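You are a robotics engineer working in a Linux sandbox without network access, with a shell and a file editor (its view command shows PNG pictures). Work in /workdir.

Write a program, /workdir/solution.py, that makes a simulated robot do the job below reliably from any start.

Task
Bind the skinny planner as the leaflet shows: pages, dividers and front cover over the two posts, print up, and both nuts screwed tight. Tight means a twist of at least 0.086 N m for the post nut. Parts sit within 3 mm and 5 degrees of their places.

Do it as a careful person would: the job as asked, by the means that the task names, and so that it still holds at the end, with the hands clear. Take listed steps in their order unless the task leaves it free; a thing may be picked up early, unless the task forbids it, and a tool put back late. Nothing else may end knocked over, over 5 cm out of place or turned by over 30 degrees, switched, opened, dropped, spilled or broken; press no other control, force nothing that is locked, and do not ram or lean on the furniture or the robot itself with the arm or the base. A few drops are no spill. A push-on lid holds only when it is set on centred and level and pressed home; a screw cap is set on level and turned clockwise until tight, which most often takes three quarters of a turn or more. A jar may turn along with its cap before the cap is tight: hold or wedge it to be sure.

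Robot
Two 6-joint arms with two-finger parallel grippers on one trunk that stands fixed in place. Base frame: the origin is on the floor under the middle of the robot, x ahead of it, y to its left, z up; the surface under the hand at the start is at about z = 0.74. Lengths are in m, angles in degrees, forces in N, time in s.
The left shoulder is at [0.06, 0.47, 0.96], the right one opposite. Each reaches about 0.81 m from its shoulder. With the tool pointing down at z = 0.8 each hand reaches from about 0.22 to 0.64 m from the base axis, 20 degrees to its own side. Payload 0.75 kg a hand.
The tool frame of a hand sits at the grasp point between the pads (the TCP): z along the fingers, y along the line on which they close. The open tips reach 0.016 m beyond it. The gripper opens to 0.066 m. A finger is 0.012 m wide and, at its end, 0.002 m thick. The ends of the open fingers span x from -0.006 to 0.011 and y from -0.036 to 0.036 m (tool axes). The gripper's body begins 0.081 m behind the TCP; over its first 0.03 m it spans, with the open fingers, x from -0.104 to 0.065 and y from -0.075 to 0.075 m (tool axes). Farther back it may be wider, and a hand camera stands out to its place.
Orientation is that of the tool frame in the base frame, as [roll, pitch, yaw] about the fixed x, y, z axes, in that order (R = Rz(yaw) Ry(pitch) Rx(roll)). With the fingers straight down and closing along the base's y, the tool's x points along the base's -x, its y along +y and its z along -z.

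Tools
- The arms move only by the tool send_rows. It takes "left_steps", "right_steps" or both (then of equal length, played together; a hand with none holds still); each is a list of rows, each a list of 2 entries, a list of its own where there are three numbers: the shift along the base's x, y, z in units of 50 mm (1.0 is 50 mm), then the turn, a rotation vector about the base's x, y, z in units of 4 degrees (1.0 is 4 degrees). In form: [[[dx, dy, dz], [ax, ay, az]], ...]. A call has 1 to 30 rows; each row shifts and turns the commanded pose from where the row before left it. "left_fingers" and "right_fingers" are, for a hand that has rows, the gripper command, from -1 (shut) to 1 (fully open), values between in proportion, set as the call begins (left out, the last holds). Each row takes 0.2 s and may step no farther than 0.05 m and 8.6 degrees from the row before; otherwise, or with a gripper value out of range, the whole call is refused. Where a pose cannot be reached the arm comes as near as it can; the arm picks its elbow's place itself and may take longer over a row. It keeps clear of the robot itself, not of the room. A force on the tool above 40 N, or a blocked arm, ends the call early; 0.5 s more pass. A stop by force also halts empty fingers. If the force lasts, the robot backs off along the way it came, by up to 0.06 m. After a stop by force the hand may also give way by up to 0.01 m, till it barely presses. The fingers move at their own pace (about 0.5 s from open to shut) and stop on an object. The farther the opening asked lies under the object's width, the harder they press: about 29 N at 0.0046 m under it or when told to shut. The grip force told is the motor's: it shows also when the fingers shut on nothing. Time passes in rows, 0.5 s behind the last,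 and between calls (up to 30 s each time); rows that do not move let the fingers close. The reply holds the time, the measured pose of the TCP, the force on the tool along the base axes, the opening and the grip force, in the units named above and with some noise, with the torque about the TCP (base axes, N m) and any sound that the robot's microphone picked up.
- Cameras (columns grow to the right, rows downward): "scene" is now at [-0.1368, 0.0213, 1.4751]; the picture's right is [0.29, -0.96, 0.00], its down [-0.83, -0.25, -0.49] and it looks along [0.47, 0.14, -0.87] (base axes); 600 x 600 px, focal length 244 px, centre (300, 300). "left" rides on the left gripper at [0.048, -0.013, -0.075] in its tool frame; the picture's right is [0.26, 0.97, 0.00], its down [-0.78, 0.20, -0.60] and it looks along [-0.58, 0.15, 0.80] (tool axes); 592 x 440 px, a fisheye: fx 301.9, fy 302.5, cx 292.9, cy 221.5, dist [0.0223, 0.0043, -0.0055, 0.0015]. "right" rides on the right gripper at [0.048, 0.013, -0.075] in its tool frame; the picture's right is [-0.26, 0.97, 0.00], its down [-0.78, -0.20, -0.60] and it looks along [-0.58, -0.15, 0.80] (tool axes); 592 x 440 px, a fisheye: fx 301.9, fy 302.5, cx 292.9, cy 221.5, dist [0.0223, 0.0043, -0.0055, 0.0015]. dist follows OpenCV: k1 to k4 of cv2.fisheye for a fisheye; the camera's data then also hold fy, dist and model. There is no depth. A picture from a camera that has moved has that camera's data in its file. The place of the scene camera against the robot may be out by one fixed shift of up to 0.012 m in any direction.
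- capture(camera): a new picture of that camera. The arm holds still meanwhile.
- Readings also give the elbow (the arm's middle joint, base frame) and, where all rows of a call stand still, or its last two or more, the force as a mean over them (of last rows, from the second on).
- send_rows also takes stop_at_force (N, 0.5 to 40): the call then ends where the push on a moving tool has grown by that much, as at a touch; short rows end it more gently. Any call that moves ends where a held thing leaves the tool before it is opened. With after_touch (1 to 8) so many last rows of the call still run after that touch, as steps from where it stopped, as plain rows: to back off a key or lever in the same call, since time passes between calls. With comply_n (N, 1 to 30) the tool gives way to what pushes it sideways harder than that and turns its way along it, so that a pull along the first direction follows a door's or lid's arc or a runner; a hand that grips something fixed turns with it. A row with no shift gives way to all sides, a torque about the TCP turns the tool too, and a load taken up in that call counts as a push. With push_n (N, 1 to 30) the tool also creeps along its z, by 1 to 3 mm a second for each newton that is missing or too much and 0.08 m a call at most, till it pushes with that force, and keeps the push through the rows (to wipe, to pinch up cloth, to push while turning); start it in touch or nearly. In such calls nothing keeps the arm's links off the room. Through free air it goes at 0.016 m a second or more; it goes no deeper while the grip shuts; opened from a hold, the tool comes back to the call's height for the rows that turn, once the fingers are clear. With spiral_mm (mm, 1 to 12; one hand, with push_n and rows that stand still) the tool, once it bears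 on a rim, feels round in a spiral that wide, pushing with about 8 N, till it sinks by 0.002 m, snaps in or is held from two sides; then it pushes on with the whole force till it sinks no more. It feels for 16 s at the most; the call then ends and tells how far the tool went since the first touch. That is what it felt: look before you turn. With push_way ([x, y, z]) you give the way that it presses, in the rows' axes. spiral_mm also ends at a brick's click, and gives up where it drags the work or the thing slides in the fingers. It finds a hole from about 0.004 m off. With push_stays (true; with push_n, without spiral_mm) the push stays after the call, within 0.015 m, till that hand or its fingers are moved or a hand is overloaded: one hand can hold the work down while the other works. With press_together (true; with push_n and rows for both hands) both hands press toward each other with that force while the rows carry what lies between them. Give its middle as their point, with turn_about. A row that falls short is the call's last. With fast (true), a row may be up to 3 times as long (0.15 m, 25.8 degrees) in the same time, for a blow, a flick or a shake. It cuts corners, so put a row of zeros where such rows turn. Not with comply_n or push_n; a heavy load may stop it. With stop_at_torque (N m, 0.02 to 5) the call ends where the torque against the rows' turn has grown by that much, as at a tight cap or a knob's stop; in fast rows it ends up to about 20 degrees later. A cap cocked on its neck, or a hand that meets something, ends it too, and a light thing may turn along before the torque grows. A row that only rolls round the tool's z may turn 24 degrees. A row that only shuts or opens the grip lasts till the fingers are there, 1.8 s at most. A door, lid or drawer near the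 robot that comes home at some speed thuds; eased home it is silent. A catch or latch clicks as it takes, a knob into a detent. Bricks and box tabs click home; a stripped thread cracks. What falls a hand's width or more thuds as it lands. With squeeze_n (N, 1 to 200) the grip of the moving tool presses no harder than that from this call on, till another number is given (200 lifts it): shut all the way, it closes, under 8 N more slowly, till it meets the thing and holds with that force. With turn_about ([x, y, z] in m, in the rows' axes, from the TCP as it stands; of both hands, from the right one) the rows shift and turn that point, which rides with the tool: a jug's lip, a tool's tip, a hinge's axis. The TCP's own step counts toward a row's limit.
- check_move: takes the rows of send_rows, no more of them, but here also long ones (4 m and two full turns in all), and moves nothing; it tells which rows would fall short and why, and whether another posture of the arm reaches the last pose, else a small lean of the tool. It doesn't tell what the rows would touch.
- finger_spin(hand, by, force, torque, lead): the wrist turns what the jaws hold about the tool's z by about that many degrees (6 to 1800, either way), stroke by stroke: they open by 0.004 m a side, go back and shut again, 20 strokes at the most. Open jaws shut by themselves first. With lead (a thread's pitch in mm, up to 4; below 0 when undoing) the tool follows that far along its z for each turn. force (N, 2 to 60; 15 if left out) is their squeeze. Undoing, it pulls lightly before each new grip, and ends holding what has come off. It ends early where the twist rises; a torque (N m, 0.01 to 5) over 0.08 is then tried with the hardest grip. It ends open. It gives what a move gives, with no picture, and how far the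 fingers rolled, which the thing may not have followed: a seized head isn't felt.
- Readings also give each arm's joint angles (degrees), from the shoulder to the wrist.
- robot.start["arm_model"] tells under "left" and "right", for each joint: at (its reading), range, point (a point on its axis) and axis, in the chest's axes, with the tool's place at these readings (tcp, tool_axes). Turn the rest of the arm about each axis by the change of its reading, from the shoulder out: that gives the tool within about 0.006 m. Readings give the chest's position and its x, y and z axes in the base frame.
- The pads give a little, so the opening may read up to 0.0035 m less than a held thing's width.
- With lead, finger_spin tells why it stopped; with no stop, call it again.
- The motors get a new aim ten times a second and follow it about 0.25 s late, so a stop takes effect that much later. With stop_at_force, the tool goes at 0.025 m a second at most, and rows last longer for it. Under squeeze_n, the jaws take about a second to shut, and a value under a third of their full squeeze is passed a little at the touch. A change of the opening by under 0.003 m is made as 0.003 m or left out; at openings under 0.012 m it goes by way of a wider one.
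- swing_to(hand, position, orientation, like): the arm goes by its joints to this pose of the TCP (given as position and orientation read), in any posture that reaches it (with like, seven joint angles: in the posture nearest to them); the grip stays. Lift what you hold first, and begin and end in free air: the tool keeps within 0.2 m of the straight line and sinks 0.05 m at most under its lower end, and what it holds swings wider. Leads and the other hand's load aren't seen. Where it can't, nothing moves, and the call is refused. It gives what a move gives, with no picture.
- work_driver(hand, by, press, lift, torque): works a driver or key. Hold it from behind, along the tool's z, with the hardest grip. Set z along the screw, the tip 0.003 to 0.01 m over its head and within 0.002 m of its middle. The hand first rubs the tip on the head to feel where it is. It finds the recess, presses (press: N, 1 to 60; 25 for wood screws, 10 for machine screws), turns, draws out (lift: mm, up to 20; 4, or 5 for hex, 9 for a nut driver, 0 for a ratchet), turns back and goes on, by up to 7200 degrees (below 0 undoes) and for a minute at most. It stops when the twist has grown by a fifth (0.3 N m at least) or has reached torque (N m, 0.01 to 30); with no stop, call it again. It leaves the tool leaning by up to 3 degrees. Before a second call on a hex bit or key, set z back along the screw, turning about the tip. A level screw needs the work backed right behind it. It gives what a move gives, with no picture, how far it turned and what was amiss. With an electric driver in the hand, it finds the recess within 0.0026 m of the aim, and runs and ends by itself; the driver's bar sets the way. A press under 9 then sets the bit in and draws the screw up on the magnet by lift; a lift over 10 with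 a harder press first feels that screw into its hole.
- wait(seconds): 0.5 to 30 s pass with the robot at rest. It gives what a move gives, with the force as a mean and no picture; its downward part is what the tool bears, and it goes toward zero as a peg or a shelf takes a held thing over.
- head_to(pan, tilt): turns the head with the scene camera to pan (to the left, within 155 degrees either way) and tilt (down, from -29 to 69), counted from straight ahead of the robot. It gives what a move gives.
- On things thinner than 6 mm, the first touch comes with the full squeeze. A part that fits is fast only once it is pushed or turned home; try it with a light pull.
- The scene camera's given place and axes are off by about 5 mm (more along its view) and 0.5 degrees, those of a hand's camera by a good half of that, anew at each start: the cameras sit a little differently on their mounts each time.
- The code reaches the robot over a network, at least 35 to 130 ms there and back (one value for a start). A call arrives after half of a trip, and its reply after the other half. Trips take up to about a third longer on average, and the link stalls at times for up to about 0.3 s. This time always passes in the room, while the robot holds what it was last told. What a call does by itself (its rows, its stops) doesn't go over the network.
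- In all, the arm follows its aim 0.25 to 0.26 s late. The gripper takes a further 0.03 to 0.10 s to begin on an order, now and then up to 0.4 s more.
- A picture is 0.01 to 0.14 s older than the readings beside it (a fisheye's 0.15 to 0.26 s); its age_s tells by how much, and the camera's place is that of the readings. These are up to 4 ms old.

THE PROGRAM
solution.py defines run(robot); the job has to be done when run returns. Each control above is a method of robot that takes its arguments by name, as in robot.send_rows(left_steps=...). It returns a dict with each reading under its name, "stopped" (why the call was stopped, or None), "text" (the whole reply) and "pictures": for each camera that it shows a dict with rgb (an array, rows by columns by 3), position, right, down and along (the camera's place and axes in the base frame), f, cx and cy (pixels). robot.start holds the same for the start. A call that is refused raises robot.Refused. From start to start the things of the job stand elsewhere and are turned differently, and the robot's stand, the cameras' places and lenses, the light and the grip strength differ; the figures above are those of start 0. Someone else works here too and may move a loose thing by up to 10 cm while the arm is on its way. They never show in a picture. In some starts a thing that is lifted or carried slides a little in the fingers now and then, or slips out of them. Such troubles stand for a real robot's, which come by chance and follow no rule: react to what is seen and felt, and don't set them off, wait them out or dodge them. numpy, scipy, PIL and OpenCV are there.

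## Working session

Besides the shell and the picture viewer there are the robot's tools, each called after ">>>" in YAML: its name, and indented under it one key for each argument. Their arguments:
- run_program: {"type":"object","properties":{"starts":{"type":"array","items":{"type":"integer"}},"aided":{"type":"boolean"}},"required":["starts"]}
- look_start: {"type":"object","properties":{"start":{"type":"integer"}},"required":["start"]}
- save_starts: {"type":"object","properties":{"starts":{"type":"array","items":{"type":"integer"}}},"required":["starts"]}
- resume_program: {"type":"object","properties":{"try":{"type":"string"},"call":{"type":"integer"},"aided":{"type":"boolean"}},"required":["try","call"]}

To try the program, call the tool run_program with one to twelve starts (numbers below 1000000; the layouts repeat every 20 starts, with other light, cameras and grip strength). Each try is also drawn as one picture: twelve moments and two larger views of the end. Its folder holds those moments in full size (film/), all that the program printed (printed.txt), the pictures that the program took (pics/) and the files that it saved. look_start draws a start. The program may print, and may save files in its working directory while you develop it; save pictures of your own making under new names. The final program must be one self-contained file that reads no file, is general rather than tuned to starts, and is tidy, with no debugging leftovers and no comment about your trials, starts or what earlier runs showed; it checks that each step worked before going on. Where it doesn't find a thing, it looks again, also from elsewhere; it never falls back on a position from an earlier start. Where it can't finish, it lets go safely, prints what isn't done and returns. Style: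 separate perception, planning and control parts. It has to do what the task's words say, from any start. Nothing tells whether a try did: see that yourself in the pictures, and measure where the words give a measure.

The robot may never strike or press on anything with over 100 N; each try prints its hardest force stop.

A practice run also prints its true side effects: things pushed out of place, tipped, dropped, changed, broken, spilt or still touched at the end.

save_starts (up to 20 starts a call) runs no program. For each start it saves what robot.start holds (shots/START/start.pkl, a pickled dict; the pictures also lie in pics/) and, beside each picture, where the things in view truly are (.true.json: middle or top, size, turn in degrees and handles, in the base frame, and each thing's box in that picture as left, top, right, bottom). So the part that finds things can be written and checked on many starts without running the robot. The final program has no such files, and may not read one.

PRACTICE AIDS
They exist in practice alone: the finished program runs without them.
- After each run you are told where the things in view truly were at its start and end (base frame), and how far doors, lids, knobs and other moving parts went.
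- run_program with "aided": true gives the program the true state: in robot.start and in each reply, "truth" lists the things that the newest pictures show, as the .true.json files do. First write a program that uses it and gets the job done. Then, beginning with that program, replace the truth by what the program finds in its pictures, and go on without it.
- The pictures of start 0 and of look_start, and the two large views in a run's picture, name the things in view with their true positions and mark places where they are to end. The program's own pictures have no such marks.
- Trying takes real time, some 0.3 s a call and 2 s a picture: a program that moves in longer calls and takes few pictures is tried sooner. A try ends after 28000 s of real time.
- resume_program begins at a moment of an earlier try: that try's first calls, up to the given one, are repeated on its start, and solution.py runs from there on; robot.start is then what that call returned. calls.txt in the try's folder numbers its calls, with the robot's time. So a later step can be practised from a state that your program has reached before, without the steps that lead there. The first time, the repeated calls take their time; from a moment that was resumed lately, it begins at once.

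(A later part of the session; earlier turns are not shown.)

```bash
cd /workdir && sed -n 1,420p src/j_task.py
```

```text
# ======================================================================================
# Control: the job
# ======================================================================================

@dataclass
class Load:
    """A part in the hand, with the tool's pose in its frame and the place that it came from."""
    part: Part
    grip: np.ndarray
    origin: np.ndarray


class Binder(Crew):
    """Does the job step by step. Each step checks its result and raises Setback if it's amiss."""
    ATTEMPTS = 8
    SHEET_SQUEEZE, FULL_SQUEEZE = 15, 200
    PLANNER_VIEWS = [shift(-25 * MM, -85 * MM), shift(-10 * MM, 70 * MM)]

    def __init__(self, robot):
        super().__init__(robot)
        self.builder = None
        self.load = None
        self.home = None
        self.is_planner_lost = False
        self.wedges = {}
        self.nuts_tight = set()

    # ---- Taking and putting down

    def is_allowed(self, part, leg):
        """Whether the robot would let the arms go through a leg and the one after it."""
        if leg.onward is not None and not self.is_allowed(part, leg.onward):
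            return False
        start, end = (spot @ grip_at(part, leg.hold, full_depth(part)) for spot in (leg.start, leg.end))
        return self.use(leg.arm).accepts(lifted(start), start, lifted(start), lifted(end), end)

    def choose_leg(self, part, place, goal, visited):
        arms = [arm for arm in self.arms if arm.model.landmarks]
        legs = plan_route(self.bench, self.builder, arms, part, place, goal, visited)
        return next((leg for leg in legs if self.is_allowed(part, leg)), None)

    def approach(self, part, goal, visited):
        """Brings a hand above the part, ready for the next leg of its way; gives that leg and the picture."""
        for place in self.whereabouts(part):
            for is_measured in (False, True, True, True):
                leg = self.choose_leg(part, place, goal, visited)
                if leg is None:
                    place = None if is_measured else self.inspect(part, place)
                else:
                    leg.arm.travel(leg.start @ grip_at(part, leg.hold, full_depth(part)))
                    picture = leg.arm.look()
                    place = self.measure(picture, part, leg.start)
                    if place is not None and is_near(place, leg.start, 10 * MM, 5 * DEG):
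                        leg.start = place
                        return leg, picture
                if place is None:
                    break
        raise Setback(f"the {part.name} can't be found or reached")

    def pick(self, part, leg):
        """Takes the part. Where the ground leaves little room, the fingertips come down on it."""
        arm, place = self.arm, leg.start
        depth = free_depth(self.bench, part, place, leg.hold)
        grip, deeper = (grip_at(part, leg.hold, depth + more) for more in (0, 2 * MM))
        touches = depth < 4 * MM and self.bench.bears(place @ deeper, opening_for(part))
        grip = deeper if touches else grip
        goal = place @ grip
        self.load = Load(part, grip, place)
        arm.grip(opening_for(part))
        arm.move(place @ shift(z=14 * MM) @ grip, pace=8 * MM)
        if part is NUT or (depth < 4 * MM and not touches):
            arm.settle(arm.angles_for(goal), lambda: is_near(arm.tool, goal, 1.3 * MM))
        else:
            arm.move(goal, pace=3 * MM, rest=1, trust=0.0)
        if not is_near(arm.tool, goal, 5 * MM):
            raise Setback(f"the fingers didn't get down round the {part.name}")
        grip[[0, 2], 3] = (inverse(place) @ arm.tool)[[0, 2], 3]
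        arm.grip(0, squeeze_n=self.FULL_SQUEEZE if part is NUT else self.SHEET_SQUEEZE)
        if not arm.holds(part):
            raise Setback(f"the fingers didn't close on the {part.name}")
        arm.rise()

    def look_with_load(self):
        """Measures how the load sits in the fingers, and gives the picture with the load masked."""
        arm, load = self.arm, self.load
        picture = arm.look()
        fit = sight_held(picture, load.part, arm.tool @ inverse(load.grip)) if arm.holds(load.part) else None
        if fit is None:
            raise Setback(f"the {load.part.name} isn't in the fingers as it was taken")
        load.grip = inverse(fit.place) @ arm.tool
        hide_part(picture, load.part, fit.place)
        return picture

    def let_go(self):
        self.arm.grip(self.arm.opening + 20 * MM)
        self.load = None
        self.arm.rise()
        self.arm.grip(FULL_OPENING)

    def lower_and_let_go(self, place, gap):
        """Lets the load go `gap` above its place, or higher where the fingertips need the room."""
        part, goal = self.load.part, place @ self.load.grip
        rise = max(gap, 0.5 * MM - self.bench.headroom(goal, part))
        self.arm.move(shift(z=rise) @ goal, pace=3 * MM, rest=2, trust=0.0)
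        self.bench.places[part].insert(0, place)
        self.let_go()

    def put_down(self, place):
        self.arm.move(shift(z=14 * MM) @ place @ self.load.grip, pace=8 * MM)
        self.lower_and_let_go(place, 1 * MM)

    def fetch(self, part, goal):
        """Gets the part into the builder's hand, by way of a relay where it's out of that arm's reach.

        Tells whether it did; it doesn't for a sheet that turns out to be on the posts already.
        """
        visited = []
        for _ in range(4):
            leg, picture = self.approach(part, goal, visited)
            if part is not NUT and self.note_if_bound(picture, part, leg.start):
                return False
            self.pick(part, leg)
            if leg.onward is None:
                return True
            visited.append(leg.start)
            self.arm.travel(leg.end @ self.load.grip)
            self.look_with_load()
            self.put_down(leg.end)
        raise Setback(f"the {part.name} doesn't get nearer to the planner")

    def recover(self):
        """Frees the hand: a part that it still holds goes back, a lost one is expected under it."""
        arm, load, bench = self.arm, self.load, self.bench
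        if load is not None:
            below = bench.landing(load.part, arm.tool @ inverse(load.grip))
            if arm.holds(load.part):
                spots = [bench.resting_pose(load.part, load.origin), *bench.relay_spots(load.part)]
                spots = (spot for spot in spots if spot is not None and strain(arm.model, spot @ load.grip) < np.inf)
                spot = next(spots, below)
                arm.travel(spot @ load.grip)
                return self.put_down(spot)
            self.lost_at[load.part] = below
        if arm is not None and (load is not None or arm.opening < FULL_OPENING - 3 * MM):
            self.let_go()

    # ---- The planner

    def sight_planner(self, picture):
        """Measures the planner anew, and tells whether the picture shows it about where it was."""
        bench, known = self.bench, self.bench.planner
        fit = sight_stack(picture, bench.top, known)
        self.is_planner_lost = fit is None
        if fit is not None:
            bench.planner = levelled(self.learn_from(picture, fit, bench.stack_z))
        return fit is not None and is_near(bench.planner, known, 12 * MM, 6 * DEG)

    def find_planner_if_lost(self):
        if self.is_planner_lost:
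            self.is_planner_lost = False
            self.bench.planner = self.find(self.bench.top)

    def post_frame(self, picture, posts, must_see):
        """The planner's frame at the height of the posts' ends, with these posts where the picture shows them.

        Where it doesn't show them, they are taken to be in the middle of their holes, unless they must be seen.
        """
        frame = shift(z=POST_TOP_Z - self.bench.stack_z) @ self.bench.planner
        fit = sight_posts(picture, frame, posts)
        return levelled(fit.place) if fit.support > 0.5 else None if must_see else frame

    def choose_slide(self, goals):
        arm = self.use(self.builder)
        for slide in plan_slides(self.bench, arm.model, goals)[:12]:
            tools = [place @ slide.grip for place in slide.way]
            if arm.accepts(lifted(tools[0]), *tools):
                return slide
        raise Setback("there's no way to slide the planner")

    def slide_planner(self, goals):
        """Takes the planner by its sides and slides it to the best of the goals; gives that goal."""
        arm, bench = self.use(self.builder), self.bench
        for _ in range(3):
            slide = self.choose_slide(goals)
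            arm.travel(bench.planner @ slide.grip)
            if self.sight_planner(arm.look()):
                break
        else:
            raise Setback("the planner isn't where it was")
        arm.move(shift(z=14 * MM) @ bench.planner @ slide.grip, pace=8 * MM)
        arm.move(bench.planner @ slide.grip, pace=3 * MM, rest=1, trust=0.0)
        arm.grip(0, squeeze_n=self.SHEET_SQUEEZE)
        if not arm.holds(bench.top):
            raise Setback("the fingers didn't close on the planner")
        try:
            for place, pace in zip(slide.way[1:], (10 * MM, 10 * MM, 5 * MM)):
                arm.move(at_height(place, bench.stack_z) @ slide.grip, pace=pace, rest=2, trust=0.5)
        finally:
            bench.planner = levelled(arm.tool @ inverse(slide.grip), bench.stack_z)
        self.let_go()
        if not self.sight_planner(arm.look()) or not is_near(bench.planner, slide.way[-1], 10 * MM, 6 * DEG):
            raise Setback("the planner didn't get to where it was slid")
        return slide.way[-1]

    # ---- The sheets

    def note_if_bound(self, picture, part, place):
        """Tells whether the sheet lies flat on the others with both posts in its holes, and notes it."""
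        seat = at_height(self.bench.planner, self.bench.stack_z + part.thickness)
        rise = (place - seat)[2, 3]
        if not is_near(place, seat, 20 * MM, 20 * DEG) or abs(rise) > 2 * MM or tilt_of(place) > 3 * DEG:
            return False
        if sight_posts(picture, levelled(place, POST_TOP_Z + rise), POSTS).support < 0.3:
            return False
        self.bench.bind(part, place)
        return True

    def thread_sheet(self):
        """Brings the held sheet's holes over the posts and lets it down onto the planner."""
        arm, load, bench = self.arm, self.load, self.bench
        holes, blind_looks = POSTS - [0, 0, load.part.thickness], 0
        for _ in range(7):
            tool = at_height(bench.planner, POST_TOP_Z + load.part.thickness) @ load.grip
            views = [tool @ view for view in self.PLANNER_VIEWS if strain(arm.model, tool @ view) < np.inf] or [tool]
            arm.travel(views[blind_looks % len(views)])
            picture = self.look_with_load()
            if abs(load.grip[2, 1]) > np.sin(4 * DEG):
                raise Setback(f"the {load.part.name} sits askew between the fingers")
            frame = self.post_frame(picture, POSTS, blind_looks < 2) if self.sight_planner(picture) else None
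            if frame is None:
                blind_looks += 1
                continue
            above = frame @ shift(z=load.part.thickness)
            arm.set_on(shift(z=-2 * MM) @ above @ load.grip, carry(inverse(load.grip), holes))
            self.look_with_load()
            depths = frame[2, 3] - carry(arm.tool @ inverse(load.grip), holes)[:, 2]
            if depths.mean() > 3.2 * MM and depths.min() > 1.8 * MM:
                seat = at_height(above, bench.planner[2, 3] + load.part.thickness)
                return self.lower_and_let_go(seat, 2.5 * MM)
        raise Setback(f"the {load.part.name} didn't go onto the posts")

    def bind_sheet(self, part):
        bench = self.bench
        self.find_planner_if_lost()
        if not self.fetch(part, at_height(bench.planner, POST_TOP_Z + part.thickness)):
            return
        self.thread_sheet()
        picture = self.arm.look()
        place = self.measure(picture, part, bench.places[part][0])
        if place is None or not self.note_if_bound(picture, part, place):
            raise Setback(f"the {part.name} doesn't lie flat on the planner")

    # ---- The nuts

    def is_wedged(self, post):
        return post in self.wedges and is_near(self.bench.planner, self.wedges[post], 15 * MM, 10 * DEG)

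    def check_wedge(self, post):
        if not self.is_wedged(post):
            raise Setback("the planner has left its place by the tray")

    def wedge_planner(self, post):
        """Slides the planner to a tray that keeps it from turning along with this post's nut."""
        bench, model = self.bench, self.builder.model
        self.home = bench.planner if self.home is None else self.home
        goal = self.choose_slide(wedges(bench, model, post, bench.trays)).way[-1]
        tray = self.sight_tray(self.builder, min(bench.trays, key=lambda tray: apart(tray, goal)))
        self.wedges = {post: self.slide_planner(wedges(bench, model, post, [tray]))}

    def view_of_post(self, post, tool, attempt):
        """A pose above the tool's from which the camera sees a post and most of the planner."""
        centre = self.bench.planner[:2, 3] * 0.4 + self.bench.posts()[post][:2, 3] * 0.6
        above = pose(tool[:3, :3], [*centre, TRAVEL_Z + (10 + 15 * (attempt % 2)) * MM])
        return above @ shift(x=-25 * MM)

    def set_nut(self, post):
        """Sets the held nut on a post, down to the start of the thread."""
        arm, load, bench = self.arm, self.load, self.bench
        for attempt in range(7):
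            goal = nut_goal(arm.model, bench.posts()[post]) @ load.grip
            arm.travel(self.view_of_post(post, goal, attempt))
            picture = self.look_with_load()
            frame = self.post_frame(picture, POSTS[[post]], attempt < 2) if self.sight_planner(picture) else None
            if frame is None:
                continue
            self.check_wedge(post)
            end = frame @ shift(*POSTS[post])
            goal = at_height(nut_goal(arm.model, end), end[2, 3] + NUT.thickness - 2 * MM) @ load.grip
            arm.set_on(goal, carry(inverse(load.grip), [[0, 0, -NUT.thickness]]))
            if (arm.tool - goal)[2, 3] < -0.2 * MM:
                self.load, bench.thread_left[post] = None, THREAD_ANGLE
                return
        raise Setback("the nut didn't go onto its post")

    def nut_place(self, post):
        """Where the nut is on its post, going by the thread that is left."""
        gap = THREAD_LENGTH * max(self.bench.thread_left[post], 0) / THREAD_ANGLE
        return at_height(nut_goal(self.builder.model, self.bench.posts()[post]), NUT_SEAT_Z + gap)

    def has_nut(self, post):
        """Looks whether the nut that was set on a post is there."""
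        arm = self.use(self.builder)
        for attempt in range(4):
            arm.travel(self.view_of_post(post, self.nut_place(post) @ DOWN, attempt))
            picture = arm.look()
            if self.sight_planner(picture) and shows_nut(picture, self.nut_place(post)):
                return True
        if self.is_planner_lost:
            raise Setback("the planner isn't where it was")
        del self.bench.thread_left[post]
        return False

    def reach_for_nut(self, post):
        """Brings the open fingers down round a nut that is on its post."""
        arm, tool = self.arm, self.nut_place(post) @ grip_at(NUT, np.eye(4), 5 * MM)
        arm.grip(opening_for(NUT))
        arm.move(lifted(tool), shift(z=14 * MM) @ tool, pace=8 * MM)
        arm.run_up(arm.angles_for(tool), 0.6)

    def face_nut(self, post, stroke):
        """Sees to it that the open fingers reach far down the nut and have it well between their pads."""
        arm, bench = self.arm, self.bench
        for _ in range(4):
            picture = arm.look()
            fit = sight_round_post(picture, bench.top, bench.planner, POSTS[post])
            if fit is None or not shows_nut(picture, at_height(fit.place @ shift(*POSTS[post]), self.nut_place(post)[2, 3])):
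                raise Setback("the nut isn't between the fingers")
            bench.planner = levelled(fit.place, bench.stack_z)
            self.check_wedge(post)
            nut = at_height(sight_nut_face(picture, self.nut_place(post)), NUT_SEAT_Z + fit.place[2, 3] - bench.stack_z)
            tool = nut @ grip_at(NUT, shift(stroke.offset), stroke.depth)
            if (np.abs(inverse(tool) @ arm.tool)[:3, 3] < stroke.leeway).all():
                return
            arm.settle(arm.angles_for(tool), lambda: is_near(arm.tool, tool, 1.1 * MM))

    def turn_nut(self, post, stroke):
        """One clockwise stroke with the nut pressed down; tells whether the twist has ended it."""
        arm = self.arm
        arm.grip(0, squeeze_n=self.FULL_SQUEEZE)
        if not arm.holds(NUT):
            raise Setback("the fingers didn't close on the nut on its post")
        start, push = arm.angles[5], arm.pressing(stroke.press)
        if stroke.press:
            arm.send([arm.aim + push] * 3)
        count = int(np.ceil(stroke.angle / stroke.step))
        aims = [arm.aim - Arm.WRIST * stroke.angle * min(row / count, 1) for row in range(1, count + 3)]
        is_stopped = not arm.send(aims, stop_at_torque=stroke.torque)
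        self.bench.thread_left[post] -= start - arm.angles[5]
        if is_stopped and "torque" not in str(arm.reply["stopped"]):
            raise Setback(f"the turning of the nut was cut short ({arm.reply['stopped']})")
        if stroke.press and not is_stopped:
            arm.send([arm.aim - push])
        arm.grip(opening_for(NUT))
        arm.send([arm.aim + Arm.WRIST * (start - arm.angles[5])] * 3)
        return is_stopped

    def regrip_and_turn(self, post, stroke):
        self.face_nut(post, stroke)
        return self.turn_nut(post, stroke)

    def screw_down(self, post):
        """Runs the nut down its thread, then tightens it with ever shorter strokes and more twist."""
        left = self.bench.thread_left
        while left[post] > 150 * DEG:
            if self.regrip_and_turn(post, replace(RUN_DOWN, angle=min(RUN_DOWN.angle, left[post] - 60 * DEG))):
                break
        for stroke, count in TIGHTENING:
            if not any(self.regrip_and_turn(post, stroke) for _ in range(count)):
                raise Setback("the nut turns on without getting tight")

    def fit_nut(self, post):
        bench = self.bench
        self.find_planner_if_lost()
        if not self.is_wedged(post):
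            self.wedge_planner(post)
        if post in bench.thread_left and self.has_nut(post):
            self.check_wedge(post)
            self.reach_for_nut(post)
        else:
            self.fetch(NUT, nut_goal(self.builder.model, bench.posts()[post]))
            self.set_nut(post)
            self.turn_nut(post, CATCH_THREAD)
        self.screw_down(post)
        self.let_go()
        if not self.has_nut(post):
            raise Setback("the nut isn't on its post")
        self.nuts_tight.add(post)

    # ---- The whole job

    def meet_planner(self):
        """Finds the back cover. The arm next to it will build the planner."""
        self.bench.planner = self.calibrate(BACK_COVER)
        self.builder = self.arm

    def meet_sheet(self, part):
        """Finds a sheet that hasn't been seen yet, and what lies round it."""
        if not self.bench.places[part]:
            self.bench.places[part] = [self.calibrate(part)]
            self.survey(self.bench.places[part][0])

    def slide_home(self):
        self.find_planner_if_lost()
        self.slide_planner([(0, self.home)])

    def persist(self, attempts, step, *arguments):
        """Tries a step till it works, and tells whether it did."""
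        for _ in range(attempts):
            try:
                self.recover()
                step(*arguments)
                return True
            except (Setback, self.robot.Refused) as setback:
                print(f"Setback: {setback}.")
        return False

    def work(self):
        steps = [(self.meet_planner,)]
        steps += [(step, part) for step in (self.meet_sheet, self.bind_sheet) for part in LEAFLET_ORDER]
        steps += [(self.fit_nut, post) for post in range(len(POSTS))]
        if all(self.persist(self.ATTEMPTS, *step) for step in steps):
```

```bash
cd /workdir && sed -n 420,440p src/j_task.py; cat src/i_find.py; cat src/a_head.py
```

```text
        if all(self.persist(self.ATTEMPTS, *step) for step in steps):
            self.persist(2, self.slide_home)
        self.persist(self.ATTEMPTS, self.park)

    def undone(self):
        sheets = [f"the {part.name} not bound" for part in LEAFLET_ORDER if part not in self.bench.bound]
        return sheets + [f"nut {post + 1} not tight" for post in range(len(POSTS)) if post not in self.nuts_tight]


def run(robot):
    binder = Binder(robot)
    binder.work()
    undone = binder.undone()
    print("Not done: " + ", ".join(undone) + "." if undone else "The planner is bound and both nuts are tight.")
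# ======================================================================================
# Control: finding things with both arms
# ======================================================================================

class Crew:
    """The two arms, of which one works while the other is parked, and what they have seen."""
    OVERVIEW_Z = 1.02
    SWEEP = [shift(x, y) for x, y in product((0.34, 0.46), (0.25, 0.0, 0.5, -0.25, 0.7))]
    CALIBRATION_VIEWS = [(0, 0, 0.84, 0), (0.02, 0.03, 0.816, 70), (0.02, -0.03, 0.816, -70), (0.03, 0, 0.816, 0)]

    def __init__(self, robot):
        self.robot = robot
        self.arms = [Arm(robot, hand) for hand in ("left", "right")]
        self.scene_gains = white_balance(Picture(robot.start["pictures"]["scene"]))
        self.at_work = list(self.arms)
        self.arm = None
        self.bench = Bench()
        self.lost_at = {}

    def park(self, but=None):
        for arm in [arm for arm in self.at_work if arm is not but]:
            arm.travel(flat_pose(0.27, 0.85 * arm.chain.shoulder[1, 3], 0.97, 0) @ DOWN)
            self.at_work.remove(arm)

    def use(self, arm):
        self.park(but=arm)
        self.arm, self.at_work = arm, [arm]
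        return arm

    def look_from(self, view, arm=None):
        """A picture with the tool at a pose, by the nearer arm if none is given; None if it's out of reach."""
        arm = arm or min(self.arms, key=lambda arm: apart(view, arm.chain.shoulder))
        if strain(arm.model, view) == np.inf or not self.use(arm).accepts(lifted(arm.tool), view):
            return None
        arm.travel(view)
        return arm.look(learn_mount=not arm.model.landmarks)

    def overview(self, centre):
        return self.look_from(flat_pose(max(centre[0, 3] - 0.085, 0.26), centre[1, 3], self.OVERVIEW_Z, 0) @ DOWN)

    def spot(self, picture, part, area):
        """Places where a picture from afar seems to show the part, other than those known."""
        bench = self.bench
        if part is not NUT:
            return spot_sheets(picture, part, bench.usual_height(part), area, PLAUSIBLE, part is not bench.top)
        return [place for place in spot_nuts(picture, bench.usual_height(NUT), area)
                if not bench.is_at_post(place) and all(apart(place, other) > 20 * MM for other in bench.places[NUT])]

    def survey(self, centre):
        """Notes the sheets that lie round a place, their tray and the nut in it."""
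        picture, bench, area = self.overview(centre), self.bench, area_round(centre, 0.24)
        if picture is None:
            return
        for part in LEAFLET_ORDER:
            if not bench.places[part] and part not in bench.bound:
                bench.places[part] = spot_sheets(picture, part, bench.usual_height(part), area, SURE)[:1]
        sheets = [place for part in LEAFLET_ORDER for place in bench.places[part] if apart(place, centre) < 0.2]
        tray = spot_tray(picture, [sheet @ inverse(slot) for sheet, slot in product([centre, *sheets], TRAY_SLOTS)])
        if tray is not None:
            bench.note_tray(tray)
            bench.places[NUT] += [place for place in self.spot(picture, NUT, area)
                                  if bench.ground(place[None, :3, 3], 3 * MM)[0] == TRAY_FLOOR_Z][:1]

    def sight_tray(self, arm, guess):
        """Measures a tray from above the side that faces the planner; gives the best pose known."""
        side = np.sign((inverse(guess) @ self.bench.planner)[1, 3])
        guesses = [guess @ flat_pose(x * MM, y * MM, 0, 0) for x, y in product((0, -20, 20), repeat=2)]
        for x, y, yaw in ((0, 0.13, 75), (-0.05, 0.15, 55), (0, 0.19, 90)):
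            view = at_height(guess @ flat_pose(x, side * y, 0, -side * yaw * DEG), self.OVERVIEW_Z - 0.03)
            picture = self.look_from(view @ DOWN, arm)
            tray = None if picture is None else spot_tray(picture, guesses)
            if tray is not None:
                self.bench.note_tray(tray)
                return tray
        return guess

    def learn_from(self, picture, fit, z):
        """Lets the arm learn from a sheet that lies level at a known height; gives the sheet's pose."""
        arm = self.arm
        if not arm.model.landmarks or tilt_of(fit.place) > 1.5 * DEG or abs(fit.place[2, 3] - z) > 3 * MM:
            return fit.place
        landmark = Landmark(levelled(fit.place, z), z)
        arm.model.learn(landmark, arm.angles, fit)
        picture.pose = arm.model.camera(arm.angles)
        return landmark.place

    def measure(self, picture, part, guess):
        """The pose of a part near the guess in a close picture; or None."""
        bench = self.bench
        if part is not NUT:
            fit = sight_sheet(picture, part, guess)
            return None if fit is None else self.learn_from(picture, fit, bench.usual_height(part))
        for place in sight_nuts(picture, guess, 0.11):
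            if not bench.is_at_post(place):
                z = bench.ground(place[None, :3, 3])[0] + NUT.thickness
                return seen_at_height(picture, place, z) if abs(z - place[2, 3]) < 5 * MM else place
        return None

    def inspect(self, part, guess):
        picture = self.look_from(flat_pose(max(guess[0, 3] + 0.01, 0.25), guess[1, 3], 0.84, 0) @ DOWN)
        return None if picture is None else self.measure(picture, part, guess)

    def look_round(self, part, centre):
        """Yields the places of a part that an overview hints at and a close look bears out."""
        picture = self.overview(centre)
        for guess in [] if picture is None else self.spot(picture, part, area_round(centre, 0.2))[:2]:
            place = self.inspect(part, guess)
            if place is not None:
                yield place

    def hunt(self, part):
        """Yields the places of a part that may be anywhere, beginning with the head camera's hints."""
        self.park()
        scene = take_picture(self.robot, "scene", self.scene_gains)
        for centre in self.spot(scene, part, WORK_AREA)[:2] + self.SWEEP:
            yield from self.look_round(part, centre)

    def whereabouts(self, part):
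        """Yields places of a loose part: near where it was lost, where it was seen, then anywhere."""
        if part in self.lost_at:
            yield from self.look_round(part, self.lost_at.pop(part))
        known = self.bench.places[part]
        while known:
            place = known.pop(0)
            yield place
            yield from self.look_round(part, place)
        yield from self.hunt(part)

    def find(self, part):
        for place in self.hunt(part):
            return levelled(place, self.bench.usual_height(part))
        raise Setback(f"the {part.name} can't be found")

    def calibrate(self, part):
        """Finds a sheet and learns the errors of the arm next to it from several views; gives its pose."""
        place = self.find(part)
        arm, landmark = self.arm, Landmark(place, place[2, 3])
        for x, y, z, yaw in self.CALIBRATION_VIEWS:
            view = at_height(shift(x, y) @ flat_pose(*landmark.place[:3, 3], yaw * DEG), z) @ DOWN
            if strain(arm.model, view) < np.inf and arm.accepts(view):
                arm.travel(view)
                fit = sight_sheet(arm.look(learn_mount=True), part, landmark.place)
                if fit is not None:
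                    arm.model.learn(landmark, arm.angles, fit)
        if len(landmark.sightings) < 2 or arm.model.worst_miss(landmark) > 1.5 * MM:
            arm.model.forget(landmark)
            raise Setback(f"the views of the {part.name} don't agree")
        return landmark.place
"""Binds the skinny planner: six sheets over the two posts of the back cover, then two nuts.

Lengths are in metres and angles in radians unless a name or comment says otherwise.
A pose is a 4 x 4 matrix. A sheet's frame lies in the middle of its printed face, with x
towards its heading, y towards its holes and z out of the print.
"""
from dataclasses import dataclass, field, replace
from functools import cached_property
from itertools import product

import cv2
import numpy as np
from scipy.optimize import linprog
from scipy.spatial.transform import Rotation

MM = 1e-3
DEG = np.pi / 180


# ======================================================================================
# Geometry
# ======================================================================================

def pose(rotation=np.eye(3), position=(0, 0, 0)):
    matrix = np.eye(4)
    matrix[:3, :3] = rotation
    matrix[:3, 3] = position
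    return matrix


def turn(vector):
    return Rotation.from_rotvec(vector).as_matrix()


def shift(x=0.0, y=0.0, z=0.0):
    return pose(position=(x, y, z))


def flat_pose(x, y, z, yaw):
    return pose(turn([0, 0, yaw]), (x, y, z))


def tipped(about_x=0.0, about_y=0.0):
    return pose(turn([about_x, about_y, 0]))


ENDS = (np.eye(4), flat_pose(0, 0, 0, np.pi))


def at_height(matrix, z):
    return shift(z=z - matrix[2, 3]) @ matrix


def inverse(matrix):
    return pose(matrix[:3, :3].T, -matrix[:3, :3].T @ matrix[:3, 3])


def carry(matrix, points):
    return np.asarray(points) @ matrix[:3, :3].T + matrix[:3, 3]


def nudge(vector):
    """The pose for a small shift and turn, given as six numbers."""
    return pose(turn(vector[3:6]), vector[:3])


def as_vector(matrix):
    return np.r_[matrix[:3, 3], Rotation.from_matrix(matrix[:3, :3]).as_rotvec()]


def difference(to, start):
    """Shift and turn from one pose to another, in the axes that both are given in."""
    return as_vector(pose(to[:3, :3] @ start[:3, :3].T, to[:3, 3] - start[:3, 3]))


def nearest_rotation(matrix):
    u, _, vt = np.linalg.svd(matrix)
    return u @ vt


def yaw_of(matrix):
    return np.arctan2(matrix[1, 0], matrix[0, 0])


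def tilt_of(matrix):
    return np.arccos(np.clip(matrix[2, 2], -1, 1))


def levelled(matrix, z=None):
    return flat_pose(matrix[0, 3], matrix[1, 3], matrix[2, 3] if z is None else z, yaw_of(matrix))


def is_near(one, other, distance, angle=np.pi):
    step = difference(one, other)
    return np.linalg.norm(step[:3]) < distance and np.linalg.norm(step[3:]) <= angle


def apart(one, other):
    """The distance between two poses as seen from above."""
    return np.linalg.norm((one - other)[:2, 3])


def wrapped(angle):
    return (angle + np.pi) % (2 * np.pi) - np.pi


def unit(vectors):
    return vectors / np.maximum(np.linalg.norm(vectors, axis=-1, keepdims=True), 1e-12)


def jacobian(function, at, steps):
    value = function(at)
    columns = [(function(at + step) - value) / size for step, size in zip(np.diag(steps), steps)]
    return value, np.array(columns).T
```

```bash
cd /workdir && cat dev/trace.py; echo ------; cat dev/x10.py; echo -----; cat dev/tv.sh; ls runs
```

```text
import pickle as _pickle, time as _time, traceback as _tb
cv2.setNumThreads(1)
np.set_printoptions(precision=1,suppress=True,linewidth=220)
class _Abort(BaseException): pass
_CAP_T,_CAP_S=1500,7
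_S={'setbacks':0,'t':0.,'pic':0,'depth':0,'call':0,'truth':[]}
_out=None
def _log(*a):
    _out.write('%6.1f c%-4d p%-3d '%(_S['t'],_S['call'],_S['pic'])+'  '*_S['depth']+' '.join(str(x) for x in a)+'\n'); _out.flush()
def _sh(x):
    if isinstance(x,np.ndarray) and x.shape==(4,4):
        if x[2,2]<0: return 'T'+_sh(x@DOWN)
        return '<%.1f %.1f %.1f|%.1f %.1f %.1f>'%(*(x[:3,3]*1e3),*Rotation.from_matrix(x[:3,:3]).as_euler('xyz',degrees=True))
    if isinstance(x,Part): return x.name
    if isinstance(x,Arm): return x.hand
    if isinstance(x,Fit): return 'fit %.2f %s'%(x.support,_sh(x.place))
    if isinstance(x,Leg): return 'leg %.1f %s hold%s %s->%s %s'%(x.cost,x.arm.hand,_sh(x.hold),_sh(x.start),_sh(x.end),'last' if x.onward is None else 'relay')
    if isinstance(x,Stroke): return '.'
    if isinstance(x,Slide): return 'slide %.1f %s %s'%(x.cost,_sh(x.grip),_sh(x.way))
    if isinstance(x,(list,tuple)) and len(x)>6: return '[%d]'%len(x)
    if isinstance(x,(list,tuple)): return '['+', '.join(_sh(y) for y in x)+']'
    if isinstance(x,(float,np.floating)): return '%.4g'%x
    if isinstance(x,(Picture,Binder,np.ndarray,Landmark)) or callable(x): return '.'
    return str(x)
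def _wrap(owner,name,enter=False,extra=None,quiet=False):
    f=owner[name] if isinstance(owner,dict) else getattr(owner,name)
    def g(*a,**k):
        args=' '.join(s for s in map(_sh,a) if s!='.')
        if enter: _log('>',name,args)
        _S['depth']+=enter; t=_time.process_time()
        try: r=f(*a,**k)
        except Exception as e: _S['depth']-=enter; _log('!',name,type(e).__name__,e); raise
        _S['depth']-=enter; t=_time.process_time()-t
        if quiet and not r: return r
        if not enter or r is not None or extra: _log('=',name,'' if enter else args,'->',_sh(r),extra(*a) if extra else '','(%.0fs cpu)'%t if t>2 and not enter else '')
        return r
    if isinstance(owner,dict): owner[name]=g
    else: setattr(owner,name,g)
def _st(b,*a):
    A=b.arm; r=A.reply
    return 'tool%s w%.1f F%s'%(_sh(A.tool),A.opening*1e3,r[A.hand+'_wrist_force'])+(' grip'+_sh(b.load.grip) if b.load else '')
for _n in ('sight_sheet','sight_held','sight_posts','sight_nuts','spot_sheets','spot_nuts','spot_tray','sight_stack'): _wrap(globals(),_n)
for _n in ('bind_sheet','fit_nut','survey','find','thread_sheet','set_nut','has_nut','screw_down','put_down','wedge_planner','slide_planner','slide_home','overview'): _wrap(Binder,_n,True)
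_wrap(Binder,'calibrate',True,lambda b,p:'err %s mount %s miss %.2f'%(b.arm.model.errors[:12]/DEG,b.arm.model.errors[12:15]*1e3,b.arm.model.worst_miss(b.arm.model.landmarks[-1])*1e3))
for _n in ('pick','look_with_load','lower_and_let_go'): _wrap(Binder,_n,False,_st)
for _n in ('choose_leg','choose_slide','sight_tray'): _wrap(Binder,_n)
_wrap(Binder,'note_if_bound',quiet=True)
_fn=Binder.face_nut
def _face_nut(b,post,stroke):
    _S['all']=True
    try: _fn(b,post,stroke)
    finally: _S['all']=False
    _log('= face_nut nut in tool',(inverse(b.arm.tool)@b.nut_place(post))[:3,3]*1e3,'z %.1f'%(b.arm.tool[2,3]*1e3),'planner',_sh(b.bench.planner))
Binder.face_nut=_face_nut
_tn=Binder.turn_nut
def _turn_nut(b,post,stroke):
    A=b.arm; send=A.send; left=b.bench.thread_left[post]; o=[]
    def spy(aims,**k):
        if 'stop_at_torque' in k: o.append('z%.1f w%.1f F%s T%.2f'%(A.tool[2,3]*1e3,A.opening*1e3,A.reply[A.hand+'_wrist_force'],A.reply[A.hand+'_wrist_torque'][2]))
        r=send(aims,**k)
        if 'stop_at_torque' in k: o.append('-> z%.1f w%.1f F%s T%.2f'%(A.tool[2,3]*1e3,A.opening*1e3,A.reply[A.hand+'_wrist_force'],A.reply[A.hand+'_wrist_torque'][2]))
        return r
    A.send=spy; r='ERR'
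    try: r=_tn(b,post,stroke); return r
    finally:
        del A.send
        _log('= turn_nut %d/%d t%.3f p%d %s left %d'%((left-b.bench.thread_left[post])/DEG,stroke.angle/DEG+.01,stroke.torque,stroke.press,{True:'STOP',False:'free'}.get(r,r),b.bench.thread_left[post]/DEG),' '.join(o).replace(', ',' '))
Binder.turn_nut=_turn_nut
_wrap(globals(),'sight_round_post')
_wrap(Arm,'set_on',False,lambda A,goal,p:'err %s'%(difference(A.tool,goal)*[1e3,1e3,1e3,57,57,57]))
_print=print
def print(*a):
    if a and str(a[0]).startswith('Setback'): _S['setbacks']+=1
    _log('PRINT',*a); _print(*a)
def _truth(T):
    out=[]
    for t in T:
        n=t['name']
        if not any(w in n for w in ('cover','block','divider','nut','tray','leaflet')): continue
        same=[u for u in _S['truth'] if u['name']==n]
        u=min(same,key=lambda u:np.linalg.norm(np.subtract(u['centre'],t['centre']))) if same else None
        d=np.linalg.norm(np.subtract(u['centre'],t['centre'])) if u else 9
        if u is None or (n=='post nut' and len(same)<2 and d>.1): _S['truth'].append(dict(t)); new=True
        else:
            new=d>.0025 or abs((u['yaw']-t['yaw']+180)%360-180)>2 or abs(u['tilt']-t['tilt'])>2 or (_S.get('all') and (n=='back cover' or (n=='post nut' and t['centre'][2]>.765)))
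            if new: u.update(t)
        if new: out.append('%s(%d,%d,%d|%d,t%d)'%(''.join(w[:4] for w in n.split()[:2]),*np.round(np.array(t['centre'])*1e3),t['yaw']+90,t['tilt']))
    if out: _log('TRUE',' '.join(out))
class Recorder:
    def __init__(s,robot):
        s._r=robot; s.start=robot.start; s.Refused=robot.Refused; s._f=open('log.pkl','wb'); s._put('start',{},robot.start)
    def _put(s,name,k,r):
        if isinstance(r,dict) and name!='start' and r.get('pictures'):
            r=dict(r,pictures={c:{k_:v for k_,v in p.items() if k_!='rgb'} for c,p in r['pictures'].items()})
        _pickle.dump((name,k,r),s._f); s._f.flush()
    def __getattr__(s,name):
        def call(**k):
            _S['call']+=1
            if _S['t']>_CAP_T or _S['setbacks']>_CAP_S: raise _Abort('cap')
            try: r=getattr(s._r,name)(**k)
            except s.Refused as e: s._put(name,k,'Refused '+str(e)); _log('REFUSED',name,e); raise
            s._put(name,k,r); _S['t']=r.get('time',_S['t']); _S['pic']+=name=='capture'
            if name=='capture': _truth(r.get('truth',[]))
            odd=[l for l in r['text'].split('\n') if not l.startswith(('left','right','chest','head','time','truth','taken','every row'))]
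            if odd and 'torque grew' not in odd[0]: _log('NOTE',name,' / '.join(odd)[:260])
            return r
        return call
_run=run
def run(robot):
    global _out
    _out=open('trace.txt','w')
    try: _run(Recorder(robot))
    except _Abort: _log('ABORTED by dev cap'); print('ABORTED by dev cap')
    except Exception: _log(_tb.format_exc()); raise
    _log('end cpu %.0f'%_time.process_time())
------
# bare-post tightening experiment
_CAP_T=900
def _work(b):
    key=round(b.robot.start['left_position'][0],4); V={0.3419: 0, 0.4047: 1, 0.3547: 2, 0.4125: 3}.get(key,0)
    _log('VARIANT',V)
    b.persist(3,b.meet_planner)
    for part in LEAFLET_ORDER[:2]: b.persist(3,b.meet_sheet,part)
    post=0
    b.persist(3,b.fit_nut,post)
    if V==0: return b.persist(2,b.park)
    def more():
        b.has_nut(post); b.reach_for_nut(post)
        if V==1:
            for _ in range(6): b.regrip_and_turn(post,Stroke(25*DEG,3*DEG,.115,8))
        if V==2:
            for _ in range(8): b.regrip_and_turn(post,Stroke(25*DEG,3*DEG,.16,12,12*MM))
        if V==3:
            for tq in (.09,.12,.15):
                b.face_nut(post,TIGHTENING[0][0])
                r=b.robot.finger_spin(hand=b.arm.hand,by=60,force=30,torque=tq,lead=.7); b.arm.read(r); b.arm.aim,b.arm.bias=b.arm.angles.copy(),np.zeros(6); b.arm.grip(opening_for(NUT))
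        b.face_nut(post,TIGHTENING[0][0]); b.let_go()
    b.persist(1,more); b.persist(2,b.park)
Binder.work=_work
_ga=grip_at
def grip_at(part,hold,depth): return _ga(part,hold,2.5*MM if part is BACK_COVER else depth)
-----
#!/bin/bash
# tv.sh RUN from to : compact trace view
sed -n "${2:-1},${3:-9999}p" /workdir/runs/$1/trace.txt | sed -e 's/ F\[[^]]*\]//; s/ c[0-9]* */ /; s/|0\.0 0\.0 /|/g; s/|-0\.0 -*0\.0 /|/g; s/|0\.0 -0\.0 /|/g; s/ -> None//; s/  */ /g; s/hold<0.0 0.0 0.0|0.0>/hold0/' | cut -c1-${4:-200}
002_start8
003_start0
004_start4
005_start4
006_start9
007_start9
008_start8
009_start8
010_start8
011_start8
012_start8
013_start8
014_start28
014_start8
015_start28
015_start48
015_start68
015_start8
016_start0
017_start100
017_start103
017_start110
017_start117
018_start200
018_start202
018_start203
018_start205
018_start207
018_start209
018_start210
018_start214
018_start217
018_start219
019_start6
019_start7
019_start8
019_start9
```

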